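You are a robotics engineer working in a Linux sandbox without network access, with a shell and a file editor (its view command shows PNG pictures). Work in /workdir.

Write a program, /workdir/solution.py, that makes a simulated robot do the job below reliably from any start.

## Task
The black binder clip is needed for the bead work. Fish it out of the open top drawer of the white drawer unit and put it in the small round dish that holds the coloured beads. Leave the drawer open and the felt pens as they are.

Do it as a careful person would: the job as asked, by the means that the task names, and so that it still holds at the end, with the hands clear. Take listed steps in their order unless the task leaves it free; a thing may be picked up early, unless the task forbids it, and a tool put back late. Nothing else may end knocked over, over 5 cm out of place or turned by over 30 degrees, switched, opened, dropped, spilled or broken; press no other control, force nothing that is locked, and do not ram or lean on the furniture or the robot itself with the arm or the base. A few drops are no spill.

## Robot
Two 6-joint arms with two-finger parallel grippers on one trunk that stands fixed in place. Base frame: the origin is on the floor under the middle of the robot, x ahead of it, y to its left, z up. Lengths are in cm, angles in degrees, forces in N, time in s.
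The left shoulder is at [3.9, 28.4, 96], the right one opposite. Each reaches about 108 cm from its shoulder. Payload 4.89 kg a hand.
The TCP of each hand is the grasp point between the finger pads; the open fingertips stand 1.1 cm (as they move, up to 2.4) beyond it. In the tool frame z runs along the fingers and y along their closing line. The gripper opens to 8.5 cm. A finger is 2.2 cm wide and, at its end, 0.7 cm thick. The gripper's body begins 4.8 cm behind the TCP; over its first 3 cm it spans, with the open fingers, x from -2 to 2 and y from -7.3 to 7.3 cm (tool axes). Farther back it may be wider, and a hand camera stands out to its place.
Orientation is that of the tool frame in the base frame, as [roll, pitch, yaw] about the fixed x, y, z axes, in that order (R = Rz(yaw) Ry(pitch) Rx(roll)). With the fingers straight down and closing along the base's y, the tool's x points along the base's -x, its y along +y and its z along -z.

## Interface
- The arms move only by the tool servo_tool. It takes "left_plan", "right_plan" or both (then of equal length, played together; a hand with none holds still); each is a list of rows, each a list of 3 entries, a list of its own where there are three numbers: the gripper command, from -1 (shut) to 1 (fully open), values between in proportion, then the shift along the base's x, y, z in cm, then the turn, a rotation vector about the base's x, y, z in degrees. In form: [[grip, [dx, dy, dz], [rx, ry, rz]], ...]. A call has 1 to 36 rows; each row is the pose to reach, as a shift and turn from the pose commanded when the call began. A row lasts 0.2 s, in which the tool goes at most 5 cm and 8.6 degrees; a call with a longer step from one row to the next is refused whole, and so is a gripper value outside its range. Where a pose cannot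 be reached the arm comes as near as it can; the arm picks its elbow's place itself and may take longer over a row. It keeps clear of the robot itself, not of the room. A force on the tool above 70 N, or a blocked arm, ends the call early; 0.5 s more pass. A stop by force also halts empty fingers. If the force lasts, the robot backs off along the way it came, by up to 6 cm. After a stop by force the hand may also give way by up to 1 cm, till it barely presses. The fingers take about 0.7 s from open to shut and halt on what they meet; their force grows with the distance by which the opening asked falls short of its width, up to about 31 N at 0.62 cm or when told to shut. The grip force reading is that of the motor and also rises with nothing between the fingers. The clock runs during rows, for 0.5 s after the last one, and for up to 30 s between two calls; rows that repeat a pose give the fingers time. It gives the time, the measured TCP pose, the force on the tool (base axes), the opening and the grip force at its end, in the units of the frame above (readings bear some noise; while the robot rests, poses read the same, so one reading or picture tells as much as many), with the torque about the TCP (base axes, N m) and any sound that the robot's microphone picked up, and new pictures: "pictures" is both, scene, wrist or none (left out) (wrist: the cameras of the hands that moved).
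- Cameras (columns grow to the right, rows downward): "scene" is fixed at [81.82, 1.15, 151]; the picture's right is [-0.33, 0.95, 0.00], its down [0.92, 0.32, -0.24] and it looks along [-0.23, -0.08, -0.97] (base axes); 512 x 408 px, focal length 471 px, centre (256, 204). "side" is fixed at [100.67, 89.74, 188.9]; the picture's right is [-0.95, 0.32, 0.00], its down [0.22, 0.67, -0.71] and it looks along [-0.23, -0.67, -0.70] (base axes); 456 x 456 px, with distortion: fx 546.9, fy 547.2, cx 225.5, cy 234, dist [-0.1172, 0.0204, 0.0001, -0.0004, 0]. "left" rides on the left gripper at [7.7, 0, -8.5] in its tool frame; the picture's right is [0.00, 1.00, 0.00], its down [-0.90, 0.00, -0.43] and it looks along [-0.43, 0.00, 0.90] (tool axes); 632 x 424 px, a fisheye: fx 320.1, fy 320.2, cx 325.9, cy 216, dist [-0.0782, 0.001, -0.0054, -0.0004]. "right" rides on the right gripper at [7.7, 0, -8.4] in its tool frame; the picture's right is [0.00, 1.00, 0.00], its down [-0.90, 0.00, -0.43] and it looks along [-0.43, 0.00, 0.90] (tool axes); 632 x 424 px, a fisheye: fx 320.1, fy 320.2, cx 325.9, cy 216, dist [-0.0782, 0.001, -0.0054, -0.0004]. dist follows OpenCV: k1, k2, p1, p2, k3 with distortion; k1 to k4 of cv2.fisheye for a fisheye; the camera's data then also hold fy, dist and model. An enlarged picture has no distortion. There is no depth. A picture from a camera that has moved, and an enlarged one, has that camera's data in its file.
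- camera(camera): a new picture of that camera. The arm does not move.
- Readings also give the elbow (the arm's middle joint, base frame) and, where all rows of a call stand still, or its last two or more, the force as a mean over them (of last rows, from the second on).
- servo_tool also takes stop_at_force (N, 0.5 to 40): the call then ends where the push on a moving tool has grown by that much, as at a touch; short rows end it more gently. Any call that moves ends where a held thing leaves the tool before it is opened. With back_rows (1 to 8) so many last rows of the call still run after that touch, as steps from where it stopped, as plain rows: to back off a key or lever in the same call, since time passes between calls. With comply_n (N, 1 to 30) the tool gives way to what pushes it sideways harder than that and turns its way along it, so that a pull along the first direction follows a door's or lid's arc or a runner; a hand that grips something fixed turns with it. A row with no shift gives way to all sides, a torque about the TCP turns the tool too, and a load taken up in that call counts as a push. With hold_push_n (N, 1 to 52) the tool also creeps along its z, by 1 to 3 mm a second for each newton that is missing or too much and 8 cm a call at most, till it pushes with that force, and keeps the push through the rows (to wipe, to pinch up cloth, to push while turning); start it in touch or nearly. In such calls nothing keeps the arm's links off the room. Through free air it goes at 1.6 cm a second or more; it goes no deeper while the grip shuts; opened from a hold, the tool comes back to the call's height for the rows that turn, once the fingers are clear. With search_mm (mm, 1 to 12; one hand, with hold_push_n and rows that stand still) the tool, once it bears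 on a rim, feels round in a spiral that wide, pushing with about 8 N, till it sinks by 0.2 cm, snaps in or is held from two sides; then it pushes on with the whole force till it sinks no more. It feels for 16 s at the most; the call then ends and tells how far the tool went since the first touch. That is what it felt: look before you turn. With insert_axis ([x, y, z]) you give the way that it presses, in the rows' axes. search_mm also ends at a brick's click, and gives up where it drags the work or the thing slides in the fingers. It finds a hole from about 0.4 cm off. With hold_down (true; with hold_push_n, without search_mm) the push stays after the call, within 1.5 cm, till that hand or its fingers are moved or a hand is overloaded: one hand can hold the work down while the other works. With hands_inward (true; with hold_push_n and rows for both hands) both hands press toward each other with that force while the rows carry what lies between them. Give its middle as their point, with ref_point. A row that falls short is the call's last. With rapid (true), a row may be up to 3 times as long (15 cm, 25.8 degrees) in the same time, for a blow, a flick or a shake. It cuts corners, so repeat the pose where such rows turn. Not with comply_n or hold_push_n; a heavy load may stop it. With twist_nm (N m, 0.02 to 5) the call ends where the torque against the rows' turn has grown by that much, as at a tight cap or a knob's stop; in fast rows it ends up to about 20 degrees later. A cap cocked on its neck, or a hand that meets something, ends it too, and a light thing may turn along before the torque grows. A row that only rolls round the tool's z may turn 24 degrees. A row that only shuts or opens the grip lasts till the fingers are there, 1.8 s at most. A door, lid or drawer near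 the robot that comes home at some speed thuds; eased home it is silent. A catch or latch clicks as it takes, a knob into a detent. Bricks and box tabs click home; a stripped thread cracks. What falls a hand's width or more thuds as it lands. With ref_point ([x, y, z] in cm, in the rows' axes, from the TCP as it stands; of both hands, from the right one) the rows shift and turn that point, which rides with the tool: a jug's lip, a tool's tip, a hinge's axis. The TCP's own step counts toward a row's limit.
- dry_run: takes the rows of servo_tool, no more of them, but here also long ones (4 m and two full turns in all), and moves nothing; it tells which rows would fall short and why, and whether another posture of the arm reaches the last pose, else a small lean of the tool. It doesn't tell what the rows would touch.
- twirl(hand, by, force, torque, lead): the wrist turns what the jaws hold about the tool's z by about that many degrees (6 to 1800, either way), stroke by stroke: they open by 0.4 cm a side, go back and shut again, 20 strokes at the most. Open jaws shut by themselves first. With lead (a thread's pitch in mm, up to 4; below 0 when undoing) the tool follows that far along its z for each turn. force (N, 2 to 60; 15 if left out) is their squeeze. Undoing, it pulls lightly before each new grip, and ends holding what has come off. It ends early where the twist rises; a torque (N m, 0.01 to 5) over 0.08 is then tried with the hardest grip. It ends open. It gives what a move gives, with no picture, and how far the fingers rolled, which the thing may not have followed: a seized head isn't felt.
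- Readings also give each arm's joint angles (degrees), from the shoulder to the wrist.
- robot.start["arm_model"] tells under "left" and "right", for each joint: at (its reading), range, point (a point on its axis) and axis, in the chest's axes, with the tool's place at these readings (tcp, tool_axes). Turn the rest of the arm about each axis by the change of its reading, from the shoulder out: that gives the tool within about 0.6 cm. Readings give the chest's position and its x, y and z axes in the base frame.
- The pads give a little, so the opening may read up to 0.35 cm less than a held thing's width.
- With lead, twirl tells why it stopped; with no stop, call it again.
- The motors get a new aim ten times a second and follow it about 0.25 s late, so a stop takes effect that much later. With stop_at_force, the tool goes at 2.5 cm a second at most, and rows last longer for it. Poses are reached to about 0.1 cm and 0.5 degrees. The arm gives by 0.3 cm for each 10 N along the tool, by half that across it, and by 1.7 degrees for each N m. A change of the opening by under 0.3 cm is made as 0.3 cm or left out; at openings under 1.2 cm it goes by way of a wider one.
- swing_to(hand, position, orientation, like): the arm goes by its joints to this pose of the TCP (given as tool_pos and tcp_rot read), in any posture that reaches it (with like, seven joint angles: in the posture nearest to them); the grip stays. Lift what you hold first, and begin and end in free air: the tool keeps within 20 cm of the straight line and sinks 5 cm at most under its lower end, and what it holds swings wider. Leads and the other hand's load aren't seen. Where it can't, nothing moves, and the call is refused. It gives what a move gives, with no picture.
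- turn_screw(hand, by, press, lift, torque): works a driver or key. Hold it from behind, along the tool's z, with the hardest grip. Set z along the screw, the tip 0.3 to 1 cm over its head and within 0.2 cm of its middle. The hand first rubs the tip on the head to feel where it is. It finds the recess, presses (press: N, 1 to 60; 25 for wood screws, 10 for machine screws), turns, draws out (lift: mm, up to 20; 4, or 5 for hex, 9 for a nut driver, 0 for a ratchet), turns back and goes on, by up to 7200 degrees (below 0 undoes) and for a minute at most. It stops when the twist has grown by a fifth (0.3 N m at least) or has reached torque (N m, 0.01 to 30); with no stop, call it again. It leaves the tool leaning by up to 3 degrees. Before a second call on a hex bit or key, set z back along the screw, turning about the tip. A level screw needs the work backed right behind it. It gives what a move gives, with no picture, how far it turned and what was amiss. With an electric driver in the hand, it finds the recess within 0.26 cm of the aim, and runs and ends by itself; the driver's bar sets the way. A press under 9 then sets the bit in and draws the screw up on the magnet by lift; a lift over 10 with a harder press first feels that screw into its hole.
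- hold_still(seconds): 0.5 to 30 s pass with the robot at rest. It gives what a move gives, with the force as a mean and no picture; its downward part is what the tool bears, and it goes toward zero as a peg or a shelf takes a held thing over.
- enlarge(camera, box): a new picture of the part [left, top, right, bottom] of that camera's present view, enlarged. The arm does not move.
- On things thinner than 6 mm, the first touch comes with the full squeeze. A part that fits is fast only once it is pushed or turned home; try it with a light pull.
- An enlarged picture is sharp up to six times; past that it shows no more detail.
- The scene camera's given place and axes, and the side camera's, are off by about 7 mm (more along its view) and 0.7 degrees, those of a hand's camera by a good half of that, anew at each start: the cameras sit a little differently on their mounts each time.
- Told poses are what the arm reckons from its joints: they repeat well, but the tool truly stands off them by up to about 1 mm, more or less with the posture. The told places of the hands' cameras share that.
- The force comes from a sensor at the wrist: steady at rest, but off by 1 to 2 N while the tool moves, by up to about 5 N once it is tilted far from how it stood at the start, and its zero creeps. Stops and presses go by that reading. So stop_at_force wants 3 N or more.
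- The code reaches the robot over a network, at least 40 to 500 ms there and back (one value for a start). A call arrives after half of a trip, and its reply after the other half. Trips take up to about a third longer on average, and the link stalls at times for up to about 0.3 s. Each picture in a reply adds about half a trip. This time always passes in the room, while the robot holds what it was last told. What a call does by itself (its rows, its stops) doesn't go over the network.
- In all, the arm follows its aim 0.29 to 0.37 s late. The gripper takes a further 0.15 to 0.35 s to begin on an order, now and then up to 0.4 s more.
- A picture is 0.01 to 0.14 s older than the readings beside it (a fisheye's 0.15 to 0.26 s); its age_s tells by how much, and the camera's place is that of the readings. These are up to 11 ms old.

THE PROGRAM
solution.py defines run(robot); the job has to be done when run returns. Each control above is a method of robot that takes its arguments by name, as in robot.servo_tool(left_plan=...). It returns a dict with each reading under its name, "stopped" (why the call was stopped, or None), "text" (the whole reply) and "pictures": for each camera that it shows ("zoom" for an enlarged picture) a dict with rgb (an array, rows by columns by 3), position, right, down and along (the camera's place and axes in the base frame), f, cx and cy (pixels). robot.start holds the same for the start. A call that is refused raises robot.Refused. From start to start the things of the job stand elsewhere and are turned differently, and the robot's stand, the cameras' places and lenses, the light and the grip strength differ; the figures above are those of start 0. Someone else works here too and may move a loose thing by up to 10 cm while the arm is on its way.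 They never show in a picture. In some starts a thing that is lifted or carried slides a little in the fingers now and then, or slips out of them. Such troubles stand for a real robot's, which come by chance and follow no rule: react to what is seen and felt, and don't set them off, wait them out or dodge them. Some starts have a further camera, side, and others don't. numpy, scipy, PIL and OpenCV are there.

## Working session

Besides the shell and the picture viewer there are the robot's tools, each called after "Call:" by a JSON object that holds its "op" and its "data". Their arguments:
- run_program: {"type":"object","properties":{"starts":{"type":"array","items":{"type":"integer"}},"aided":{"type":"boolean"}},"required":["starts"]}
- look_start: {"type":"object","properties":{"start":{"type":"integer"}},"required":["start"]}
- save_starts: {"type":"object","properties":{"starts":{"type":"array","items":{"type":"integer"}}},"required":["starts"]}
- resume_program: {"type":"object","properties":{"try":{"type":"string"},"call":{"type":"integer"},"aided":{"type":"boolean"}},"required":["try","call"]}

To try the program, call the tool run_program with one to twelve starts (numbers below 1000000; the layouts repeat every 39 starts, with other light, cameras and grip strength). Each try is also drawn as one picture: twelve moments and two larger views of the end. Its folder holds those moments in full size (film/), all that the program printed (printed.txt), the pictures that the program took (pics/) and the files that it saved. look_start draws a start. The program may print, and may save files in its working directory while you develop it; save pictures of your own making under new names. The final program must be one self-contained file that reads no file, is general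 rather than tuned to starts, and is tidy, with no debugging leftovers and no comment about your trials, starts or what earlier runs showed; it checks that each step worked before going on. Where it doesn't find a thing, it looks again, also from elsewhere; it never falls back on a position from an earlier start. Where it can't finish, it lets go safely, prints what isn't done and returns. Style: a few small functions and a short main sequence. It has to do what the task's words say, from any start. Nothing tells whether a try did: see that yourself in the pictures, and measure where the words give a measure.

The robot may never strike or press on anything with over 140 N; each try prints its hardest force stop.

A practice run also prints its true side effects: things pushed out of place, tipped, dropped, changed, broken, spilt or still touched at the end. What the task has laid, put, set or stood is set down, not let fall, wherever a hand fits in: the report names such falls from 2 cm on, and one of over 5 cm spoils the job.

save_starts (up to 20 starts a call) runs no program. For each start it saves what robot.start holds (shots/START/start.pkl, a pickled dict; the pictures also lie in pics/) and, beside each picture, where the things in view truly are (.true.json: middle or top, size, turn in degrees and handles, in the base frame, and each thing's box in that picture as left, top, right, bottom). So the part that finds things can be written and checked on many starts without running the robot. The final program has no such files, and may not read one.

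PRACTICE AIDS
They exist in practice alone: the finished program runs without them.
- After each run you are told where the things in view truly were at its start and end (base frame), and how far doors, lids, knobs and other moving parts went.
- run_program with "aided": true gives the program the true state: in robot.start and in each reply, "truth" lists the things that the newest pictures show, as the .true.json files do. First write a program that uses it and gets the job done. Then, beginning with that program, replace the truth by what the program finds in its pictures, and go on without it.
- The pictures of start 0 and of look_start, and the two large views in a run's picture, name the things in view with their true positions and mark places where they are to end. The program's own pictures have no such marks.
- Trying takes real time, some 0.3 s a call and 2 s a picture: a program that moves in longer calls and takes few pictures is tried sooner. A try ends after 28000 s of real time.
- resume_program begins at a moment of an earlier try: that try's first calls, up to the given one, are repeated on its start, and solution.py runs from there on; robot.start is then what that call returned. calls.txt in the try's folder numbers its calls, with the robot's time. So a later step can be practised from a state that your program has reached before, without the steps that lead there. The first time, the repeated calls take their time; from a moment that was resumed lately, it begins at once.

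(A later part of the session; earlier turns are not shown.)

```bash
cd /workdir && ls && wc -l sol.py && sed -n 1,330p sol.py
```

```text
E.npy
cal.pkl
dbg.py
dist.py
ed.py
edlib.py
explore.py
geo.py
grid.py
hard.txt
lg.py
m.png
m1.png
m2.png
m3.png
mont.py
mot.py
o_fell.txt
o_moved.txt
o_start.txt
per.py
pics
res.py
runs
shots
sol.py
sol_v1.py
sol_v2.py
sol_v3.py
sol_v4.py
solution.py
start0
t1.py
t10.py
t11.py
t12.py
t13.py
t14.py
t15.py
t16.py
t2.py
t3.py
t4.py
t5.py
t6.py
t7.py
t8.py
t9.py
tab.py
units_raw.json
872 sol.py
"""Take the binder clip out of the open drawer and lay it in the bead dish.

Lengths are in cm, angles in degrees. A `spot` is [x, y, z, yaw]: where a thing stands.
Things are found by fitting their edges to plan views made from the pictures.
"""
from collections import namedtuple
from functools import lru_cache
from itertools import product

import cv2
import numpy as np
from scipy.spatial.transform import Rotation

# Drawer unit, from the floor under the middle of its top's front edge; x points into it.
FLOOR, TOP = 49.0, 60.0
DRAWER_AREA, TOP_AREA = (-26.9, 6, -16.6, 16.6), (0, 56, -21, 21)
TOP_BOX = (0, 56, -21, 21, 57.7, TOP)
FRONT_BOXES = [(-28, -26.9, -17.8, 17.8, 48, 54.9), (-30, -28.1, -21, 21, 44, 57.5)]
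SIDE_BOXES = [(-28, 20, -17.8, -16.6, 48, 54.9), (-28, 20, 16.6, 17.8, 48, 54.9)]
ROOM_BOXES = [(-40, 100, 29, 100, 0, 76), (-100, 100, -100, -64, 0, 200)]  # desk and wall
PEN_BOX = (-2.6, 11.8, -0.6, 0.6, -1, 1.0)
DISH_BOX = (-4.2, 4.2, -4.2, 4.2, 0, 3.1)
RIM_RADIUS, RIM_HEIGHT, BEAD_HEIGHT = 4.12, 3.1, 1.6

# The clip, from the middle of its wedge-shaped body; x runs across its width, y along its handles.
PROFILE = [(1.2, -0.28), (0.73, -0.03), (0.26, 0.22), (-0.21, 0.47), (-0.68, 0.72), (-0.74, 0.2), (-0.8, -0.3),
           (-0.87, -0.82), (-0.2, -0.66), (0.5, -0.5)]
BODY = np.array([(x, y, z) for x in np.linspace(-1.6, 1.6, 9) for y, z in PROFILE])
HANDLES = np.array([(x * side, y, -0.12 - 0.125 * y) for side in (1, -1)
                    for x, y in [(0.53, 1.7), (0.65, 3.85), (0.3, 4.28)][::side]])
# The ways it can rest: (tilt, height of that middle, holds). A hold is (aim point, heading, drawback).
RESTS = {
    "flat": ([0, 0, 0], 0.85,
             [((0, y, 0), 90, abs(y - 0.3)) for y in (0.3, 0.7, -0.2, 1.1, -0.7)]  # the body's two ends
             + [((0, y, -0.5), 90, 0) for y in (2.8, 3.4)]  # the handles
             + [((x, 0.2, -0.3), 0, 1.3) for x in (2.15, -2.15)]),  # back and jaw, beside the handles
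    "on its back": ([96, 0, 0], 0.78,
                    [((0, 0.3, z), 90, abs(z)) for z in (0, 0.6, -0.6)] + [((0, 3.6, -0.5), 90, 1)]),
    "on its end": ([0, 90, 0], 1.6, [((-0.5, 1.7, -0.3), 0, 0)])}

CAMERA = np.array([7.7, 0, -8.6])  # in the tool frame
STANDS = [(-10, -3, 76, 0), (-15, 0, 76, 0), (-15, 0, 70, 40), (-10, 7, 76, 15), (-18, -9, 76, 15)]  # x, y, z, lean
TRAVEL_Z = 68.5
MARGIN = 0.55
WIDE_OPEN = 8.53
ROUNDS = 10


class Setback(Exception):
    """A step did not work; the job goes on from a fresh look."""


class Site:
    """What is known of the work place."""

    def __init__(self, unit):
        self.unit, self.dish, self.pens = unit, None, []
        self.pulled = 0.0  # how much further out the drawer stands than at first

    def boxes(self, sides=SIDE_BOXES):
        """All that the hand must keep off, as (spot, box)."""
        drawer = np.r_[to_base([-self.pulled, 0, 0], self.unit), self.unit[3]]
        return ([(self.unit, box) for box in ROOM_BOXES + [TOP_BOX]] + [(self.dish, DISH_BOX)]
                + [(drawer, box) for box in FRONT_BOXES + sides] + [(pen, PEN_BOX) for pen in self.pens])

    def floor_in_sight(self, view):
        """The part of the drawer's floor that the unit's top does not hide from a camera."""
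        x, _, z = to_local(view["position"], self.unit)
        return DRAWER_AREA[0] - self.pulled, min(-x * (57.7 - FLOOR) / (z - 57.7), 15), *DRAWER_AREA[2:]


# ---------------------------------------------------------------- geometry

def turn(vector):
    return cv2.Rodrigues(np.radians(np.array(vector, float)))[0]


def to_base(points, spot):
    return np.asarray(points, float) @ turn([0, 0, spot[3]]).T + spot[:3]


def to_local(points, spot):
    return (np.asarray(points, float) - spot[:3]) @ turn([0, 0, spot[3]])


def bearing(vector):
    return np.degrees(np.arctan2(vector[1], vector[0]))


def towards(angle):
    return np.array([np.cos(np.radians(angle)), np.sin(np.radians(angle))])


def wrap(angle):
    return (angle + 180) % 360 - 180


def trace(corners, gap):
    """Points along a chain of corners, about `gap` apart."""
    corners = np.array(corners, float)
    return np.vstack([np.linspace(a, b, int(np.linalg.norm(b - a) / gap) + 2)[:-1]
                      for a, b in zip(corners, corners[1:])] + [corners[-1:]])


def distance(points, boxes):
    """Distance of each point from the nearest (spot, box); negative inside."""
    spots, limits = (np.array(column, float) for column in zip(*boxes))
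    x, y, z = np.moveaxis(np.asarray(points)[..., None, :] - spots[:, :3], -1, 0)
    cos, sin = towards(spots[:, 3])
    out = np.array([np.maximum(low - value, value - high) for value, low, high in
                    zip((cos * x + sin * y, cos * y - sin * x, z), limits.T[::2], limits.T[1::2])])
    return (np.linalg.norm(np.maximum(out, 0), axis=0) + np.minimum(out.max(0), 0)).min(-1, initial=99)


class Pose(namedtuple("Pose", "pos heading lean")):
    """Tool pose: fingers down, turned by `heading`, the wrist tipped along the vector `lean`."""

    @property
    def axes(self):
        tip = turn([-self.lean[1], self.lean[0], 0])
        return tip @ turn([0, 0, self.heading]) @ np.diag([-1.0, 1, -1])

    def moved(self, shift):
        return self._replace(pos=self.pos + shift)

    def back(self, length):
        return self.moved(-length * self.axes[:, 2])

    def way_to(self, goal, count):
        return [Pose(*(a + (b - a) * (i + 1) / count for a, b in zip(self, goal))) for i in range(count)]

    def clear(self):
        """This pose drawn back along the fingers to the travelling height."""
        return self.back(min(0, self.pos[2] - TRAVEL_Z) / self.axes[2, 2])


# ---------------------------------------------------------------- shapes

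def fingertip(opening):
    """How far the fingertips stand beyond the TCP."""
    return np.sqrt(5.75 ** 2 - (opening / 2 - 0.57) ** 2) - 3.3


def finger_shape(opening):
    """Points on the outline of one finger, in the tool frame."""
    h, t = opening / 2, fingertip(opening)
    outer = trace([(1.1, h, t), (1.1, h + 0.8, t), (1.1, h + 0.9, t - 1.5), (1.4, h + 3.1, t - 4.8),
                   (1.4, 6.9, -7), (1.4, 6.7, -9.5)], 0.7)
    inner = trace([(1.1, h, t - 1.5), (2, h + 1.3, t - 4), (2, h, t - 4.5), (2, 2, -7)], 1.0)
    return np.vstack([outer, inner, outer * [-1, 1, 1], inner * [-1, 1, 1]])


@lru_cache
def hand_shape(opening):
    """Balls (x, y, z, radius) in the tool frame that cover fingers, body and camera."""
    fingers = np.vstack([finger_shape(opening) * [1, side, 1] for side in (1, -1)])
    body = [(0, 0, z, 4.2) for z in (-10.3, -13, -16, -19, -22)] + [(5, 0, -12.5, 2.5)]
    camera = [(8.2 + x, y, -9.6 + x / 2, 1.9) for x in (-1.2, 1.2) for y in (-1.2, 1.2)]
    return np.vstack([np.c_[fingers, np.zeros(len(fingers))], body, camera])


class Clip(namedtuple("Clip", "spot rest")):
    """The clip at a spot, in one of its RESTS."""

    def placed(self, points):
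        """Points of the clip's own frame in the base frame."""
        tilt, height, _ = RESTS[self.rest]
        return to_base(np.asarray(points, float) @ turn(tilt).T + [0, 0, height], self.spot)

    def marks(self, eye):
        """Marks along the outline of the body and along the handles, as they show from `eye`."""
        def flat(points):
            rays = self.placed(points) - eye
            return to_local(eye + rays * (self.spot[2] + 1 - eye[2]) / rays[:, 2:], self.spot)[:, :2]

        outline, wire = cv2.convexHull(np.float32(flat(BODY)))[:, 0], flat(trace(HANDLES, 0.25))
        chains = np.vstack([outline, outline[:1]]), wire
        return edge_marks([(1, a, b) for chain in chains for a, b in zip(chain, chain[1:])], 0.28)


def edge_marks(lines, gap):
    """Marks (x, y, z, direction) along level lines given as (z, start, end)."""
    marks = []
    for z, a, b in lines:
        count = max(1, round(np.linalg.norm(np.subtract(b, a)) / gap))
        points = a + np.outer((np.arange(count) + 0.5) / count, np.subtract(b, a))
        marks.append(np.c_[points, np.tile([z, bearing(np.subtract(b, a))], (count, 1))])
    return np.vstack(marks)


def mirrored(marks, axis):
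    flip = [-1, 1, 1, -1] if axis == "x" else [1, -1, 1, -1]
    return np.vstack([marks, marks * flip])


def finger_marks():
    """Edges of the open finger pads as the hand camera sees them, in the tool frame."""
    face, tip = 4.265, 1.1
    lines = [(tip, (-0.5, face), (0.5, face))] + 2 * [(tip, (0.77, face + 0.15), (0.77, face + 0.6))]
    rails = [(z, (x, face)) for z in (0.3, -1.1, -2.4) for x in (1.1, -1.1)] + [(0.3, (1.1, face + 0.75))]
    for z, point in rails:
        along = 0.15 * towards(bearing(point - CAMERA[:2]))
        lines.append((z, point - along, point + along))
    return mirrored(edge_marks(lines, 0.25), "y")


CLIP = np.vstack([BODY, trace(HANDLES, 0.4)])
UNIT_MARKS = mirrored(edge_marks([
    (TOP, (0, 1), (0, 20)), (TOP, (1, 21), (25, 21)),
    (57.4, (-30, 1), (-30, 20)), (57.4, (-28.1, 1), (-28.1, 20)),
    (54.8, (-27, 17.8), (-2, 17.8)), (54.8, (-26, 16.6), (-2, 16.6))], 2.0), "y")
PEN_MARKS = mirrored(edge_marks([(0.5, (3, 0.47), (11, 0.47))], 0.5), "y")
RIM_MARKS = np.array([(*RIM_RADIUS * towards(a), RIM_HEIGHT, a + 90) for a in range(0, 360, 5)])


# ---------------------------------------------------------------- seeing

def project(view, points):
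    """Pixels (column, row) at which base-frame points show in a picture."""
    rel = np.asarray(points, float) - view["position"]
    x, y, z = (rel @ view[axis] for axis in ("right", "down", "along"))
    radius = np.hypot(x, y) + 1e-9
    if view.get("model") == "fisheye":
        angle = np.arctan2(radius, z)
        bent = angle * np.polyval([*view["dist"][::-1], 1], angle ** 2)
    else:
        bent = radius / np.maximum(z, 1e-3)
        if "dist" in view:
            bent = bent * np.polyval([*view["dist"][1::-1], 1], np.minimum(bent, 1) ** 2)
    return np.stack([view["cx"] + view["f"] * x / radius * bent,
                     view["cy"] + view.get("fy", view["f"]) * y / radius * bent], -1)


def plan_view(view, middle, half, step):
    """The picture laid on the level plane through `middle`, and the point of each cell."""
    ticks = np.arange(-round(half / step), round(half / step) + 1) * step
    points = np.stack(np.meshgrid(ticks, ticks, [0], indexing="ij"), -1)[:, :, 0] + middle[:3]
    pixels = project(view, points).astype(np.float32)
    rgb = view["rgb"].astype(np.float32)
    spacing = np.linalg.norm(np.diff(pixels[len(ticks) // 2], axis=0), axis=1)[len(ticks) // 2]
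    if spacing > 1.5:
        rgb = cv2.GaussianBlur(rgb, (0, 0), min(0.4 * spacing, 5))
    return cv2.remap(rgb, pixels, None, cv2.INTER_LINEAR, borderValue=(np.nan,) * 3), points


def edge_field(image, faint):
    """Edge direction of each cell as a complex number of double angle; size 1 on a clear edge."""
    gx, gy = np.gradient(cv2.GaussianBlur(np.log(image + 20), (0, 0), 0.9), axis=(0, 1))
    xx, yy, xy = (cv2.GaussianBlur(m.mean(2), (0, 0), 0.6) for m in (gx * gx, gy * gy, gx * gy))
    return np.nan_to_num(-(xx - yy + 2j * xy) * np.nan_to_num(1 / (xx + yy + faint ** 2))).astype(np.complex64)


def fit(view, marks, near, reach, step, turns=(0,), faint=0.03):
    """(score, spot) where the marks lie best on edges, within `reach` and `turns` of spot `near`.

    Marks that depend on the thing's spot are given as a function of it.
    """
    spots = [near + [0, 0, 0, angle] for angle in turns]
    sets = [marks(spot) if callable(marks) else marks for spot in spots]
    half = reach + max(np.hypot(*one[:, :2].T).max() for one in sets) + 2 * step
    fields = {z: edge_field(plan_view(view, near[:3] + [0, 0, z], half, step)[0], faint)
              for z in set(sets[0][:, 2])}
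    n, middle, found = int(reach / step), round(half / step), []
    for spot, one in zip(spots, sets):
        cells = np.round(one[:, :3] @ turn([0, 0, spot[3]]).T / step).astype(int) + middle - n
        phases = np.exp(-2j * np.radians(one[:, 3] + spot[3])).astype(np.complex64)
        score = sum((fields[z][i:i + 2 * n + 1, j:j + 2 * n + 1] * phase).real
                    for (i, j, _), z, phase in zip(cells, one[:, 2], phases)) / len(one)
        i, j = np.unravel_index(score.argmax(), score.shape)
        found.append((score[i, j], spot + [(i - n) * step, (j - n) * step, 0, 0]))
    return best(found)


def best(found):
    return max(found, key=lambda item: item[0], default=(0, None))


def within(points, unit, area, inset=0.0):
    local = to_local(points, unit)[..., :2]
    return ((local > np.add(area[::2], inset)) & (local < np.subtract(area[1::2], inset))).all(-1)


def area_view(view, unit, area, z, step):
    """Plan view of an area of the unit, with its points and the cells that belong to it."""
    middle = to_base([np.mean(area[:2]), np.mean(area[2:]), z], unit)
    image, points = plan_view(view, middle, np.hypot(area[1] - area[0], area[3] - area[2]) / 2, step)
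    return np.nan_to_num(image), points, within(points, unit, area) & np.isfinite(image[..., 0])


def darkness(grey, span):
    """How much darker each cell is than its surroundings, for spots up to `span` cells wide."""
    return cv2.morphologyEx(np.log(grey + 10), cv2.MORPH_BLACKHAT, np.ones((span, span), np.uint8))


def peaks(values, points, least, apart, count):
    """The points of the highest separate hills of `values`."""
    values, found = values.copy(), []
    while len(found) < count and values.max() > least:
        found.append(points[np.unravel_index(values.argmax(), values.shape)])
        values[np.linalg.norm(points - found[-1], axis=-1) < apart] = 0
    return found


def dark_spots(view, unit, area, level):
    """Places in an area that are dark and wide enough to be the clip's body."""
    image, points, inside = area_view(view, unit, area, level + 1.3, 0.15)
    disc = cv2.getStructuringElement(cv2.MORPH_ELLIPSE, (11, 11))
    dark = cv2.morphologyEx(darkness(image.max(2), 35) * inside, cv2.MORPH_OPEN, disc)
    return [np.array([*p[:2], level, 0]) for p in peaks(cv2.blur(dark, (9, 9)), points, 0.25, 3, 3)]


def bead_spots(view, unit):
    """Places on the unit's top where red and green lie close together."""
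    image, points, inside = area_view(view, unit, TOP_AREA, TOP + BEAD_HEIGHT, 0.2)
    red, green, blue = np.moveaxis(np.log(image + 10), 2, 0)
    reds, greens = (cv2.GaussianBlur(np.float32(mask & inside), (0, 0), 7) for mask in (
        red - np.maximum(green, blue) > 0.45, (green - red > 0.2) & (green - blue > 0.05)))
    return [np.array([*p[:2], TOP, 0]) for p in peaks(np.sqrt(reds * greens), points, 0.02, 6, 2)]


def find_pens(view, unit, area):
    """Spots of the pens' coloured caps, each turned towards its barrel."""
    image, points, inside = area_view(view, unit, area, FLOOR + 0.5, 0.1)
    tint = cv2.GaussianBlur(np.log(image + 10), (0, 0), 1)
    caps = (np.ptp(tint - np.median(tint[inside], 0), axis=2) > 0.25) & inside
    count, labels = cv2.connectedComponents(np.uint8(caps))
    pens = []
    for cells in (points[labels == label][:, :2] for label in range(1, count)):
        if 150 < len(cells) < 1000:
            cap = np.array([*cells.mean(0), FLOOR, bearing(np.linalg.eigh(np.cov(cells.T))[1][:, 1])])
```

```bash
cd /workdir && sed -n 330,872p sol.py
```

```text
            cap = np.array([*cells.mean(0), FLOOR, bearing(np.linalg.eigh(np.cov(cells.T))[1][:, 1])])
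            pens.append(fit(view, PEN_MARKS, cap, 0.2, 0.1, np.r_[-6:7:2, 174:187:2], 0.02)[1])
    return pens


def find_unit(robot):
    """Rough spot of the drawer unit, from the fixed cameras."""
    for camera in [name for name in ("scene", "side") if name in robot.start["pictures"]] * 2:
        view = robot.camera(camera=camera)["pictures"][camera]
        middle = view["position"] + view["along"] * (FLOOR - view["position"][2]) / view["along"][2]
        near = np.array([*middle[:2], 0, bearing(middle)])
        score, unit = fit(view, UNIT_MARKS, near, 50, 0.5, np.arange(-90, 91, 2), 0.05)
        if score > 0.3:
            return unit
    raise Setback("the drawer unit was not found")


# ---------------------------------------------------------------- arm

class Arm:
    """One arm with its hand and its camera."""

    def __init__(self, robot, side):
        self.robot, self.side, self.model = robot, side, robot.start["arm_model"][side]
        self.chest = np.array(robot.start["chest position"])
        self.grip, self.heading, self.mount = 1.0, 0.0, (np.zeros(3), 0.0)
        self.view, self.grasp, self.missed = None, None, []
        self.read(robot.hold_still(seconds=0.5))

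    def read(self, reply):
        rotation = Rotation.from_euler("xyz", reply[self.side + "_tcp_rot"], degrees=True).as_matrix()
        up = -rotation[:, 2]
        lean = towards(bearing(up)) * np.degrees(np.arccos(min(up[2], 1)))
        heading = bearing(-turn([lean[1], -lean[0], 0]) @ rotation[:, 0])
        self.heading += wrap(heading - self.heading)
        self.pose = Pose(np.array(reply[self.side + "_tool_pos"]), self.heading, lean)
        self.width = reply[self.side + "_grip_width"]

    def outward(self, point):
        """Bearing of a point from the shoulder."""
        return bearing(point[:3] - self.chest - self.model["point"][0])

    def unwound(self, pose):
        """The pose with the heading at which the last joint is within its range."""
        middle = self.outward(pose.pos) - 10
        return pose._replace(heading=middle + wrap(pose.heading - middle))

    def joints_for(self, pose):
        """Where the joints lie at a pose; None if it is out of reach or near a joint's limit."""
        at, axis, point, limits = (np.array(self.model[key]) for key in ("at", "axis", "point", "range"))
        pose, angles = self.unwound(pose), at.copy()
        pan = self.outward(pose.pos) - bearing(self.model["tcp"] - point[0])
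        angles[0] += pan * axis[0, 2]
        angles[6] += (pose.heading - pan) * axis[6, 2]
        for _ in range(25):
            rotation, origin, axes, joints = np.eye(3), self.chest, [], []
            for a, p, change in zip(axis, point, angles - at):
                axes.append(rotation @ a)
                joints.append(rotation @ p + origin)
                rotation = rotation @ turn(a * change)
                origin = joints[-1] - rotation @ p
            tcp = rotation @ self.model["tcp"] + origin
            twist = cv2.Rodrigues(pose.axes @ self.model["tool_axes"] @ rotation.T)[0].ravel()
            error = np.r_[pose.pos - tcp, 30 * twist]
            if np.linalg.norm(error) < 0.1:
                free = (angles > limits[:, 0] + 10) & (angles < limits[:, 1] - 10)
                return joints if np.delete(free, 2).all() else None
            jacobian = np.c_[np.cross(axes, tcp - np.array(joints)), 30 * np.array(axes)].T
            step = np.degrees(jacobian.T @ np.linalg.solve(jacobian @ jacobian.T + np.eye(6), error))
            angles += step * min(1, 25 / np.abs(step).max())
        return None

    def reaches(self, pose, boxes=()):
        """Whether the arm can come down to a pose, with its wrist off the boxes."""
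        joints = self.joints_for(pose)
        if joints is None or boxes and distance(joints[4:6], boxes).min() < 7.5:
            return False
        way = self.pose.way_to(self.unwound(pose.clear()), 4) + [pose]
        return "fall short" not in self.robot.dry_run(**self.plan(way))["text"]

    def plan(self, way):
        return {self.side + "_plan": [
            [self.grip, (pose.pos - self.pose.pos).tolist(),
             np.degrees(cv2.Rodrigues(pose.axes @ self.pose.axes.T)[0]).ravel().tolist()] for pose in way]}

    def play(self, way, **options):
        reply = self.robot.servo_tool(**self.plan(way), **options)
        self.read(reply)
        return reply["stopped"]

    def move(self, goal, step=3.5, **options):
        """Go straight to a pose; tells why the move stopped early, if it did."""
        start, goal = self.pose, self.unwound(goal)
        swing = abs(goal.heading - start.heading) + np.linalg.norm(goal.lean - start.lean)
        way = start.way_to(goal, int(max(np.linalg.norm(goal.pos - start.pos) / step, swing / 7.5)) + 1)
        for part in (way[first:first + 22] for first in range(0, len(way), 22)):
            stopped = self.play(part + part[-1:], **options)
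            if stopped:
                return stopped
        return None

    def go(self, goal, step=3.5, **options):
        """Go straight to a pose, and make sure of being there."""
        for _ in range(2):
            stopped = self.move(goal, step, **options)
            if stopped:
                raise Setback(stopped)
            if np.linalg.norm(self.pose.pos - goal.pos) < 0.6:
                return
        raise Setback("the hand did not get to its goal")

    def withdraw(self):
        """Draw back along the fingers to the travelling height."""
        if self.pose.pos[2] < TRAVEL_Z - 0.5:
            self.go(self.pose.clear(), 2)

    def travel(self, goal):
        self.withdraw()
        self.go(goal.clear())

    def rest(self):
        """Come up to the travelling height, with the fingers wide open unless they hold the clip."""
        self.withdraw()
        if not self.holding() and self.grip < 1:
            self.open(WIDE_OPEN)

    def open(self, width):
        self.grip = float(np.clip(width / 4.265 - 1, -1, 1))
        self.play([self.pose] * 4)

    def holding(self):
        return self.grasp is not None and self.grip == -1 and self.width > 0.6

    def calibrate(self):
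        """Find how the camera really sits on the hand, from where the open fingers show."""
        view, axes = self.robot.camera(camera=self.side)["pictures"][self.side], self.pose.axes
        told = (view["position"] - self.pose.pos) @ axes
        view = dict(view, position=told, **{key: view[key] @ axes for key in ("right", "down", "along")})
        score, spot = best(fit(view, finger_marks(), np.array([0, 0, z, 0]), 1.4, 0.04, (-0.5, 0, 0.5), 0.04)
                           for z in np.arange(-1.3, 1.31, 0.1))
        if score < 0.55:
            raise Setback("the fingers were not made out in the hand camera")
        self.mount = to_local(told, spot) - told, -spot[3]

    def corrected(self, view):
        """A picture of the hand camera with its true place, and with the fingers blanked out."""
        axes = self.pose.axes
        roll = turn(axes[:, 2] * self.mount[1])
        view = dict(view, position=view["position"] + axes @ self.mount[0], rgb=view["rgb"].astype(np.float32),
                    **{key: roll @ view[key] for key in ("right", "down", "along")})
        for side in (1, -1):
            pixels = project(view, (finger_shape(self.width) * [1, side, 1]) @ axes.T + self.pose.pos)
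            outline = cv2.convexHull(np.int32(pixels.clip(-9999, 9999)))
            cv2.fillConvexPoly(view["rgb"], outline, (np.nan,) * 3)
            cv2.polylines(view["rgb"], [outline], True, (np.nan,) * 3, int(view["f"] / 40))
        return view

    def look(self):
        self.view = self.corrected(self.robot.camera(camera=self.side)["pictures"][self.side])
        return self.view

    def zoom(self, spot, half):
        """An enlarged picture of the surroundings of a spot; `look` comes first."""
        around = [(*half * towards(a), z) for a in range(0, 360, 45) for z in (0, 3)]
        pixels = project(self.view, spot[:3] + around)
        size = np.array(self.view["rgb"].shape[1::-1]) - 1
        low, high = np.clip(pixels.min(0), 0, size - 40), np.clip(pixels.max(0), 40, size)
        reply = self.robot.enlarge(camera=self.side, box=[int(v) for v in (*low, *high)])
        return self.corrected(reply["pictures"]["zoom"])

    def look_at(self, point, heading):
        """Bring a point into the part of the picture that the fingers leave free."""
        for lean, sight in product((0, 10, 20, 30, 40), ([-6, 0, 19], [-10, 0, 19])):
            pose = Pose(np.zeros(3), heading, -lean * towards(self.outward(point)))
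            pose = pose.moved(point - pose.axes @ (CAMERA + sight)).clear()
            if self.reaches(pose):
                self.travel(pose)
                return self.look()
        raise Setback("no viewpoint is within reach")


# ---------------------------------------------------------------- finding

def survey(arm, unit, stands):
    """Look into the drawer from each of the stands that is in reach."""
    for *point, lean in stands:
        pose = Pose(to_base(point, unit), unit[3], -lean * towards(unit[3]))
        if arm.reaches(pose):
            arm.travel(pose)
            yield arm.look()


def refine_unit(view, unit):
    _, unit = fit(view, UNIT_MARKS, unit, 5, 0.25, np.arange(-3, 3.1, 1))
    score, unit = fit(view, UNIT_MARKS, unit, 0.5, 0.1, np.arange(-1, 1.1, 0.25), 0.02)
    if score < 0.35:
        raise Setback("the drawer was not made out from close by")
    return unit


def fit_clip(view, near, reach, spread):
    """(score, clip) of the best fit within `reach` and `spread` degrees of the clip `near`."""
    def marks(spot):
        return Clip(spot, near.rest).marks(view["position"])

    _, spot = fit(view, marks, near.spot, reach, 0.1, np.arange(-spread, spread, 5), 0.05)
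    score, spot = fit(view, marks, spot, 0.3, 0.05, np.arange(-5, 5.1, 1))
    return score, Clip(spot, near.rest)


def spot_clip(arm, site, area, level, least):
    """The clip if the present view shows it in the area, outside the dish."""
    for near in dark_spots(arm.view, site.unit, area, level):
        if np.linalg.norm(near[:3] - site.dish[:3]) > RIM_RADIUS:
            view = arm.zoom(near, 6)
            score, clip = best(fit_clip(view, Clip(near, rest), 1.4, 180) for rest in RESTS)
            if score > least:
                return clip
    return None


def top_views(arm, unit):
    """Look over the unit's top, part by part."""
    for x, y in ((8, -9), (8, 9), (25, -9), (22, 9)):
        point = to_base([x, y, TOP], unit)
        yield arm.look_at(point, arm.outward(point))


def find_clip(arm, site):
    """The clip if it is in the drawer or on the unit's top; notes where the pens lie."""
    for count, view in enumerate(survey(arm, site.unit, STANDS)):
        area = site.floor_in_sight(view)
        if count == 0:
            site.pens = find_pens(view, site.unit, area)
        clip = spot_clip(arm, site, area, FLOOR, 0.5)
        if clip:
            return clip
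    for _ in top_views(arm, site.unit):
        clip = spot_clip(arm, site, TOP_AREA, TOP, 0.6)
        if clip:
            return clip
    return None


def fit_rim(view, near, reach):
    _, dish = fit(view, RIM_MARKS, near, reach, 0.1, faint=0.02)
    return fit(view, RIM_MARKS, dish, 0.2, 0.05, faint=0.012)


def dish_guesses(arm, site):
    """Look where the dish was last, where the scene camera shows beads, then over all the top."""
    if site.dish is not None:
        arm.look_at(site.dish[:3], arm.outward(site.dish))
        yield site.dish
        yield from bead_spots(arm.view, site.unit)
    for near in bead_spots(arm.robot.camera(camera="scene")["pictures"]["scene"], site.unit):
        yield from bead_spots(arm.look_at(near[:3], arm.outward(near)), site.unit)
    for view in top_views(arm, site.unit):
        yield from bead_spots(view, site.unit)


def find_dish(arm, site):
    """Note where the dish stands, known by its beads and its rim; gives a close view of it."""
    for near in dish_guesses(arm, site):
        view = arm.zoom(near, 6.5)
        score, dish = fit_rim(view, near, 2.5)
        if score > 0.38:
            site.dish = dish
            return view
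    raise Setback("the dish was not found")


def darkest_patch(view, dish):
    """How bright the darkest solid patch in the dish is, as a part of the dish's own brightness."""
    image, points = plan_view(view, dish[:3] + [0, 0, RIM_HEIGHT], RIM_RADIUS + 1, 0.1)
    grey, radius = np.nan_to_num(image.max(2), nan=255), np.linalg.norm(points[..., :2] - dish[:2], axis=-1)
    patches = cv2.dilate(cv2.medianBlur(grey, 3), cv2.getStructuringElement(cv2.MORPH_ELLIPSE, (13, 13)))
    return patches[radius < RIM_RADIUS - 1].min() / np.percentile(grey[radius < RIM_RADIUS], 75)


def clip_in_dish(arm, site):
    """Whether the dish shows the clip's outline on the beads, or its black body."""
    view = find_dish(arm, site)
    score, _ = fit_clip(view, Clip(site.dish + [0, 0, BEAD_HEIGHT - 0.2, 0], "flat"), 2.2, 180)
    return score > 0.55 or darkest_patch(view, site.dish) < 0.3


# ---------------------------------------------------------------- planning

Grasp = namedtuple("Grasp", "cost pose width opening clip")
SKEWS, PITCHES, ROLLS = (0, -15, 15, -30, 30, -45, 45), (0, -10, 10, -18, 18, -26, 26, -34, 34, -42, 42), (0, -4, 4, -8, 8)


def hand_gap(pose, opening, boxes, backs=(0, 1, 2, 3.5, 5, 7, 10, 14, 18, 23)):
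    """Least distance between the hand and the boxes while it comes in along its fingers."""
    balls = hand_shape(round(opening, 1))
    points = (balls[:, :3] - np.outer(backs, [0, 0, 1])[:, None]) @ pose.axes.T + pose.pos
    return (distance(points, boxes) - balls[:, 3]).min()


def pinch(clip, hold, flip, skew, pitch, roll):
    """The grasp at one of the clip's holds, with the fingertips just off the floor; None if the pads miss it."""
    aim, heading, drawback = hold
    heading += clip.spot[3] + flip + skew
    pose = Pose(clip.placed(aim), heading, pitch * towards(heading) + roll * towards(heading + 90))
    axes = pose.axes
    x, y, z = ((clip.placed(CLIP) - pose.pos) @ axes).T
    swept = y[np.abs(x) < 1.3]
    middle, opening = (swept.min() + swept.max()) / 2, np.ptp(swept) + 1.2
    corner = middle * axes[2, 1] - 1.1 * abs(axes[2, 0]) - (opening / 2 + 0.5) * abs(axes[2, 1])
    depth = min((pose.pos[2] + corner - clip.spot[2] - 0.13) / -axes[2, 2], 1.6)
    bite = np.minimum(1.1 - np.abs(x), depth - z)
    firm = min(bite[y < swept.min() + 0.25].max(), bite[y > swept.max() - 0.25].max())
    if firm < 0.18:
        return None
    cost = drawback + abs(skew) / 6 + (pitch / 30) ** 2 + (roll / 6) ** 2 + 4 * max(0, 0.8 - firm)
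    width = np.ptp(swept)
    return Grasp(cost, pose.moved(axes @ [0, middle, depth - fingertip(width)]), width, opening, clip)


def look_back(grasp, boxes):
    """How far back from a grasp the wide open hand has room and the clip in sight, or None."""
    for length in (6, 9, 12, 16):
        pose = grasp.pose.back(length)
        ray = np.linspace(grasp.clip.placed([0, 0, 0]), pose.pos + pose.axes @ CAMERA, 40)[6:]
        if distance(ray, boxes).min() > 0.8 and hand_gap(pose, WIDE_OPEN, boxes) > 1:
            return length
    return None


def plan_grasp(arm, clip, boxes):
    """The best grasp that has room and is in reach, or None."""
    found = []
    for choice in product(RESTS[clip.rest][2], (0, 180), SKEWS, PITCHES, ROLLS):
        grasp = pinch(clip, *choice)
        if grasp and hand_gap(grasp.pose, grasp.opening, boxes, (0,)) > MARGIN:
            gap = hand_gap(grasp.pose, grasp.opening, boxes)
            swing = abs(arm.unwound(grasp.pose).heading - arm.outward(clip.spot)) / 300
            if gap > MARGIN:
                misses = sum(np.linalg.norm(pos - grasp.pose.pos) < 0.8 for pos in arm.missed)
                found.append(grasp._replace(cost=grasp.cost + 3 * max(0, 1.3 - gap) + swing + misses))
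    ranked = sorted(found, key=lambda grasp: grasp.cost)
    return next((grasp for grasp in ranked if look_back(grasp, boxes) and arm.reaches(grasp.pose, boxes)), None)


def carried(grasp, pose, points):
    """Where points of the grasped clip are when the hand is at a pose."""
    return (grasp.clip.placed(points) - grasp.pose.pos) @ grasp.pose.axes @ pose.axes.T + pose.pos


def plan_slide(arm, site, pulled):
    """The two ends of a move that slides the drawer by one of its side walls."""
    boxes = site.boxes(sides=[])
    for lean, x, y in product((0, 15, -15, 30), (-7, -12), (-17.2, 17.2)):
        ends = [Pose(to_base([x - out, y, 55.2], site.unit), site.unit[3], -lean * towards(site.unit[3]))
                for out in (site.pulled, pulled)]
        if all(hand_gap(end, 3, boxes) > 1.5 and arm.reaches(end, boxes) for end in ends):
            return ends
    raise Setback("the drawer's side walls are out of reach")


def dish_surface(radius):
    """Height over the unit's top of what lies at that distance from the dish's middle."""
    wall = np.clip(0.4 + (radius - 2.55) * 2.16, BEAD_HEIGHT, RIM_HEIGHT + 0.1)
    return np.where(radius < RIM_RADIUS + 0.6, wall, 1.2)


def lowest_in_dish(grasp, pose, dish):
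    """(cost, pose) for the hand turned as in `pose` and shifted to bring the clip low over the middle of the beads."""
    hand, middle = hand_shape(round(grasp.width + 0.7, 1)), carried(grasp, pose, [0, 0.8, 0])
    shape = np.vstack([carried(grasp, pose, CLIP), hand[:, :3] @ pose.axes.T + pose.pos]) - middle
    shifts = np.array(list(product(np.arange(-1.25, 1.3, 0.25), repeat=2)))
    radii = np.linalg.norm(shape[:, :2] + shifts[:, None], axis=2)
    heights = (dish_surface(radii) - shape[:, 2] + np.r_[np.zeros(len(CLIP)), hand[:, 3]]).max(1) + 0.1
    costs = heights + 3 * np.maximum(radii[:, :len(CLIP)].max(1), 3.05)
    index = costs.argmin()
    return costs[index], pose.moved(dish[:3] + [*shifts[index], heights[index]] - middle)


def plan_release(arm, dish):
    """The best pose in reach for letting go of the held clip."""
    grasp, found = arm.grasp, []
    for heading, pitch in product(arm.outward(dish) + np.arange(-170, 160, 10), range(-45, 46, 5)):
        lean = turn([0, 0, heading - grasp.pose.heading])[:2, :2] @ grasp.pose.lean
        tipped = pitch - lean @ towards(heading)
        cost, pose = lowest_in_dish(grasp, Pose(np.zeros(3), heading, lean + tipped * towards(heading)), dish)
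        found.append((cost + (tipped / 50) ** 2 + abs(heading - arm.pose.heading) / 600, pose))
    for _, pose in sorted(found, key=lambda item: item[0]):
        if arm.reaches(pose):
            return pose
    raise Setback("the dish is out of reach")


# ---------------------------------------------------------------- doing

def approach(arm, grasp, boxes):
    """Bring the open fingers near the clip and look again; gives the grasp as corrected."""
    arm.travel(grasp.pose)
    arm.go(grasp.pose.back(look_back(grasp, boxes)), 2.5)
    arm.look()
    score, clip = fit_clip(arm.zoom(grasp.clip.spot, 5.5), grasp.clip, 1.5, 25)
    change = clip.spot - grasp.clip.spot
    if score < 0.4 or np.hypot(*change[:2]) > 0.9 or abs(change[3]) > 12:
        raise Setback("the clip is no longer where it was seen")
    grasp = grasp._replace(pose=grasp.pose.moved(change[:3]), clip=clip)
    arm.open(grasp.opening)
    arm.go(grasp.pose.back(3), 1.5)
    return grasp


def take(arm, grasp, boxes):
    """Close on the clip and lift it."""
    grasp = approach(arm, grasp, boxes)
    arm.move(grasp.pose, 0.5, stop_at_force=5)
    if np.linalg.norm(arm.pose.pos - grasp.pose.pos) < 0.3:
        arm.open(0)
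        if abs(arm.width - grasp.width) < 0.6:
            arm.grasp = grasp._replace(pose=arm.pose)
            return arm.withdraw()
        arm.open(grasp.opening)
    arm.missed.append(grasp.pose.pos)
    raise Setback("the fingers did not get hold of the clip")


def let_go(arm):
    arm.open(arm.width + 0.7)
    arm.grasp = None
    arm.go(arm.pose.back(3), 0.7)
    arm.rest()


def put_back(arm):
    """Set the held clip down where it was taken."""
    pose = arm.grasp.pose
    arm.travel(pose)
    arm.go(pose.back(3), 2)
    arm.move(pose, 0.3, stop_at_force=4)
    let_go(arm)


def slide_drawer(arm, site, pulled):
    """Take the drawer by a side wall and slide it till it stands `pulled` further out than at first."""
    if abs(pulled - site.pulled) < 0.3:
        return
    start, end = plan_slide(arm, site, pulled)
    arm.travel(start)
    arm.open(3)
    arm.go(start.back(4), 2)
    arm.go(start, 0.5, stop_at_force=5)
    arm.open(0)
    held, start = 0.8 < arm.width < 1.6, arm.pose
    if held:
        arm.move(start._replace(pos=end.pos), 0.5, stop_at_force=25)
        site.pulled -= (arm.pose.pos - start.pos)[:2] @ towards(site.unit[3])
    arm.open(3)
    arm.rest()
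    if abs(pulled - site.pulled) >= 0.3:
        raise Setback("the drawer did not slide all the way")


def fetch(arm, site):
    """Pick up the clip, with the drawer slid further out if it lies too far under the top."""
    clip = find_clip(arm, site)
    grasp = clip and plan_grasp(arm, clip, site.boxes())
    if clip and not (grasp and grasp.cost < 5) and site.pulled < 6 and to_local(clip.spot[:3], site.unit)[0] > -6:
        slide_drawer(arm, site, 12)
        return fetch(arm, site)
    if clip and not grasp:
        raise Setback("the fingers do not fit round the clip")
    return grasp and take(arm, grasp, site.boxes())


def sight_dish(arm, dish):
    """How far the dish under the hand is from where it was seen."""
    arm.look()
    score, seen = fit_rim(arm.zoom(dish, 5.5), dish, 1.2)
    if score < 0.2 or np.linalg.norm(seen[:2] - dish[:2]) > 0.9:
        raise Setback("the dish is no longer where it was seen")
    return seen[:3] - dish[:3]


def lay_in(arm, dish):
    """Lay the held clip on the beads."""
    pose = plan_release(arm, dish)
    arm.travel(pose)
    arm.go(pose.moved([0, 0, 3.5]), 1.5)
    pose = pose.moved(sight_dish(arm, dish))
    arm.go(pose.moved([0, 0, 2.5]), 1)
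    arm.move(pose, 0.3, stop_at_force=4)
    sight_dish(arm, dish)
    let_go(arm)


def prepare(arm):
    """Find the unit, move the idle arm aside and set the hand camera right."""
    unit = find_unit(arm.robot)
    Arm(arm.robot, "left").go(Pose(to_base([-32, 42, 98], unit), 0, np.zeros(2)))
    for _ in survey(arm, unit, STANDS[1:]):
        arm.calibrate()
        return Site(refine_unit(arm.look(), unit))
    raise Setback("the drawer is out of reach")


def move_clip(arm, site):
    """Bring the clip into the dish from wherever it is now, and see that it lies there."""
    arm.rest()
    find_dish(arm, site)
    if not arm.holding():
        fetch(arm, site)
    if arm.holding():
        lay_in(arm, site.dish)
    if not clip_in_dish(arm, site):
        raise Setback("the clip does not show in the dish")


def stand_clear(arm):
    """Let go of everything and lift the hand well clear."""
    if arm.holding():
        put_back(arm)
    arm.rest()
    arm.move(arm.pose.moved([0, 0, max(0, TRAVEL_Z + 12 - arm.pose.pos[2])]))


def persist(step, arm, *args):
    """The result of a step, tried anew after each setback; None if it never works."""
    for _ in range(ROUNDS):
        try:
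            return step(arm, *args) or True
        except (Setback, arm.robot.Refused) as why:
            print(f"Setback: {why}.")
    return None


def run(robot):
    arm = Arm(robot, "right")
    site = persist(prepare, arm)
    if not site or not persist(move_clip, arm, site):
        print("Not done: the clip was not seen to lie in the dish.")
    persist(stand_clear, arm)
    if site and site.pulled:
        if not persist(slide_drawer, arm, site, 0):
            print("Not done: the drawer stands further out than it did.")
        persist(stand_clear, arm)
```

```bash
cd /workdir && cat dbg.py lg.py res.py t7.py edlib.py
```

```text
# ---- development logging
import pickle, time, traceback
_F=open('dbg.txt','w') if __name__!='x' else None; _V=[]; _T={}
def _log(*a):
    print(*[np.round(x,2).tolist() if isinstance(x,(np.ndarray,float,np.floating)) else x for x in a],file=_F,flush=True)
def _pk(x):
    if isinstance(x,Clip): return (x.spot,x.rest)
    if isinstance(x,dict): return dict(x,rgb=x['rgb'].astype(np.float16))
    return tuple(_pk(y) for y in x) if isinstance(x,tuple) else x
def _wrap(name,show,keep=False):
    f=globals()[name]
    def g(*a,**k):
        t=time.time()
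        try: r=f(*a,**k)
        except Setback as e: _log(name,'SETBACK',e); raise
        _log(name,*show(a,r),'%.1fs'%(time.time()-t))
        if keep: _V.append((name,_pk(a[0]),_pk(a[1:]),_pk(r),dict(_T)))
        return r
    globals()[name]=g
def _tc():
    c=_T.get('binder clip')
    return ['| true',to_base([0,-1.72,0],np.array([*c['centre'],c['yaw']])),c['yaw'],c['tilt']] if c else []
_wrap('fit_clip',lambda a,r:[r[0],r[1].rest[:9].replace(' ','_'),r[1].spot,*_tc()],True)
_wrap('fit_rim',lambda a,r:[*r],True)
_wrap('refine_unit',lambda a,r:[r],True)
_wrap('find_unit',lambda a,r:[r])
_wrap('dark_spots',lambda a,r:[np.array(r)],True)
_wrap('bead_spots',lambda a,r:[np.array(r)],True)
_wrap('darkest_patch',lambda a,r:[float(r)],True)
_wrap('find_pens',lambda a,r:[np.array([[*to_local(p[:3],a[1])[:2],wrap(p[3]-a[1][3])] for p in r]).round()],True)
def _p(g,b):
    if not g: return [None]
    r=g.pose; return [r.pos,'h',round(r.heading),'p',round(r.lean@towards(r.heading)),'r',round(r.lean@towards(r.heading+90)),'w',g.width,'op',g.opening,'gap',hand_gap(r,g.opening,b),'c',g.cost]
_wrap('plan_grasp',lambda a,r:_p(r,a[2]))
_wrap('plan_release',lambda a,r:[r.pos,r.heading,r.lean])
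_wrap('plan_slide',lambda a,r:[r[0].pos,r[1].pos,r[0].lean])
class _Robot:
    def __init__(s,r): s.r=r; s.start=r.start; s.Refused=r.Refused
    def __getattr__(s,n):
        def f(**k):
            r=getattr(s.r,n)(**k)
            for t in r.get('truth') or []: _T[t['name']]=t
            if n=='dry_run' and 'fall short' in r['text']: _log('   dry',r['text'][:110])
            if n=='servo_tool' and 'right_plan' in k:
                _log('   mv t',r['time_s'],np.array(r['right_tool_pos']),'w',r['right_grip_width'],'F',np.array(r['right_contact_force']),(r['stopped'] or '')[:70],*[l for l in r['text'].split('\n') if not l.startswith(('left','right','chest','time_s','stopped'))])
            return r
        return f
_run=run
def print(*a,**k):
    import builtins; builtins.print(*a,**k)
    if 'file' not in k: _log('PRINT',*a)
def run(robot):
    try: _run(_Robot(robot))
    except Exception: _log(traceback.format_exc()); raise
    finally: pickle.dump(_V,open('views.pkl','wb'))
import sys,re
# lg.py run [from to]: compact log
L=open(f'runs/{sys.argv[1]}/dbg.txt').read().split('\n'); out=[]; fits=[]
def flush():
    if fits: out.append(max(fits,key=lambda l:float(l.split()[1]))+('  all '+' '.join(l.split()[1][:4] for l in fits) if len(fits)>1 else '')); fits.clear()
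for l in L:
    l=re.sub(r'(\d\.\d\d)\d+',r'\1',l); l=re.sub(r' \d+\.\ds$','',l)
    if l.startswith('fit_clip'):
        fits.append(l)
        if len(fits)==3: flush()
        continue
    flush()
    if l.startswith(('bead_spots','find_pens','dark_spots','clip_cover')) and '-a' not in sys.argv: continue
    if l.startswith('   mv') and '-m' not in sys.argv:
        m=re.search(r'\[(.*?)\]',l); z=float(m.group(1).split(',')[2])
        if not ('stopped' in l or 'heard' in l or z<54.3 or 60<z<66): continue
    out.append(l.replace('stopped in row','STOP').replace('(right hand): the force on the tool changed by as','force').replace(', ',',')[:170])
n=[int(a) for a in sys.argv[2:] if a.lstrip('-').isdigit()]
print('\n'.join(out[slice(*n) if n else slice(None)]))
import sys,glob,re
# res.py NNN: one line per try
for d in sorted(glob.glob(f'runs/{sys.argv[1]}_*'),key=lambda x:int(x.split('start')[1])):
    L=open(d+'/dbg.txt').read().split('\n')
    g=[re.search(r'p (\S+) r (\S+) w (\S+)',l).groups() if ' w ' in l else None for l in L if l.startswith('plan_grasp')]
    print(d[5:],'grasps',' '.join('/'.join(x) if x else 'None' for x in g),'| patch',' '.join(l.split()[1][:4] for l in L if l.startswith('darkest')),'| fits',' '.join(l.split()[1][:4] for l in L if l.startswith('fit_clip') and ' 61.4' in l),'| stops',sum('force on the tool' in l for l in L),'| slide',sum(l.startswith('plan_slide') for l in L))
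import sol,pickle,time,sys,numpy as np
from sol import *
from tab import truth
from dist import unit as tu
class R: pass
def tunit(s):
    o,y,Rm=tu(s)
    if s%39==5: o=np.array([85.,5])
    return np.array([*(o+Rm@[.35,0]),0,y])
def tclip(c): return np.array([*to_base([0,-1.72,0],np.array([*c['centre'],c['yaw']]))[:2],c['centre'][2]-.9,c['yaw']])
def desc(arm,g,boxes): p=g.pose; h=p.heading; return 'sk %d p %.0f r %.0f w %.1f op %.1f gap %.1f c %.1f'%(round(wrap(4*(h-g.clip.spot[3]))/4),p.lean@towards(h),p.lean@towards(h+90),g.width,g.opening,hand_gap(p,g.opening,boxes),g.cost)
class FakeRobot:
    def hold_still(s,**k): return s.start
    def dry_run(s,**k): return {'text':''}
def trial(job):
    s,mode,seed=job; rng=np.random.default_rng(seed)
    r=FakeRobot(); r.start=pickle.load(open(f'shots/{s}/start.pkl','rb')); arm=Arm(r,'right'); T=truth(s); u=tunit(s)
    dish=np.array([*T['bead dish']['top'][:2],60,0])
    site=Site(u); site.dish=dish; site.pens=[np.array([*to_base([-22.5+3*i,.5,49],u),u[3]+102]) for i in range(5)]; boxes=site.boxes()
    while True:
        spot=tclip(T['binder clip']); spot[2]=49; rest='flat'
        if mode=='moved': spot[:2]+=rng.uniform(4,10)*towards(rng.uniform(0,360))
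        if mode=='fell': spot=np.array([*to_base([rng.uniform(-26,2),rng.uniform(-16,16),49],u),rng.uniform(0,360)]); rest=list(RESTS)[seed%3]
        clip=Clip(spot,rest)
        if mode=='start' or (distance(clip.placed(CLIP),boxes).min()>0.05 and within(spot[:3],u,(-26.9,20,-16.6,16.6))): break
    t=time.time(); out='%s %d %s'%(to_local(spot[:3],u)[:2].round(),wrap(spot[3]-u[3]),rest)
    g=plan_grasp(arm,clip,boxes)
    if not(g and g.cost<5) and to_local(spot[:3],u)[0]>-6:
        out+=' SLIDE(%s)'%(g and '%.1f'%g.cost); plan_slide(arm,site,12); site.pulled=12; d=np.r_[-12*towards(u[3]),0,0]; site.pens=[p+d for p in site.pens]; boxes=site.boxes(); clip=Clip(spot+d,rest); g=plan_grasp(arm,clip,boxes)
    if g:
        out+=' [G %s]'%desc(arm,g,boxes)
        if mode=='start' or seed<12:
            arm.pose=arm.unwound(g.pose); arm.grasp=g; p=plan_release(arm,dish); n=np.diff(carried(g,p,[(0,0,0),(0,0,1)]),axis=0)[0]
            out+=' rel h %d lean %.0f low %.2f incl %.0f r %.1f'%(p.heading,np.linalg.norm(p.lean),carried(g,p,CLIP)[:,2].min(),np.degrees(np.arccos(min(1,n[2]))),np.linalg.norm(carried(g,p,CLIP)[:,:2]-dish[:2],axis=1).max())
    else: out+=' FAIL'
    return '%d %s %.0fs'%(s,out,time.time()-t)
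if __name__=='__main__':
  from multiprocessing import Pool
  mode=sys.argv[1]; n=int(sys.argv[2])
  for l in Pool().imap(trial,[(i%39,mode,i) for i in (range(n) if len(sys.argv)<4 else map(int,sys.argv[3:]))]): print(l,flush=True)
class Ed:
    def __init__(e,f='sol.py'): e.f=f; e.s=open(f).read()
    def rep(e,a,b):
        assert e.s.count(a)==1,(e.s.count(a),a); e.s=e.s.replace(a,b)
    def between(e,a,b,new):
        i=e.s.index(a); j=e.s.index(b,i) if b else len(e.s); e.s=e.s[:i]+new+e.s[j:]
    def save(e): open(e.f,'w').write(e.s)
```

```bash
cd /workdir && cp sol.py sol_v5.py && cat sol.py dbg.py > solution.py
```

```text
(no output)
```

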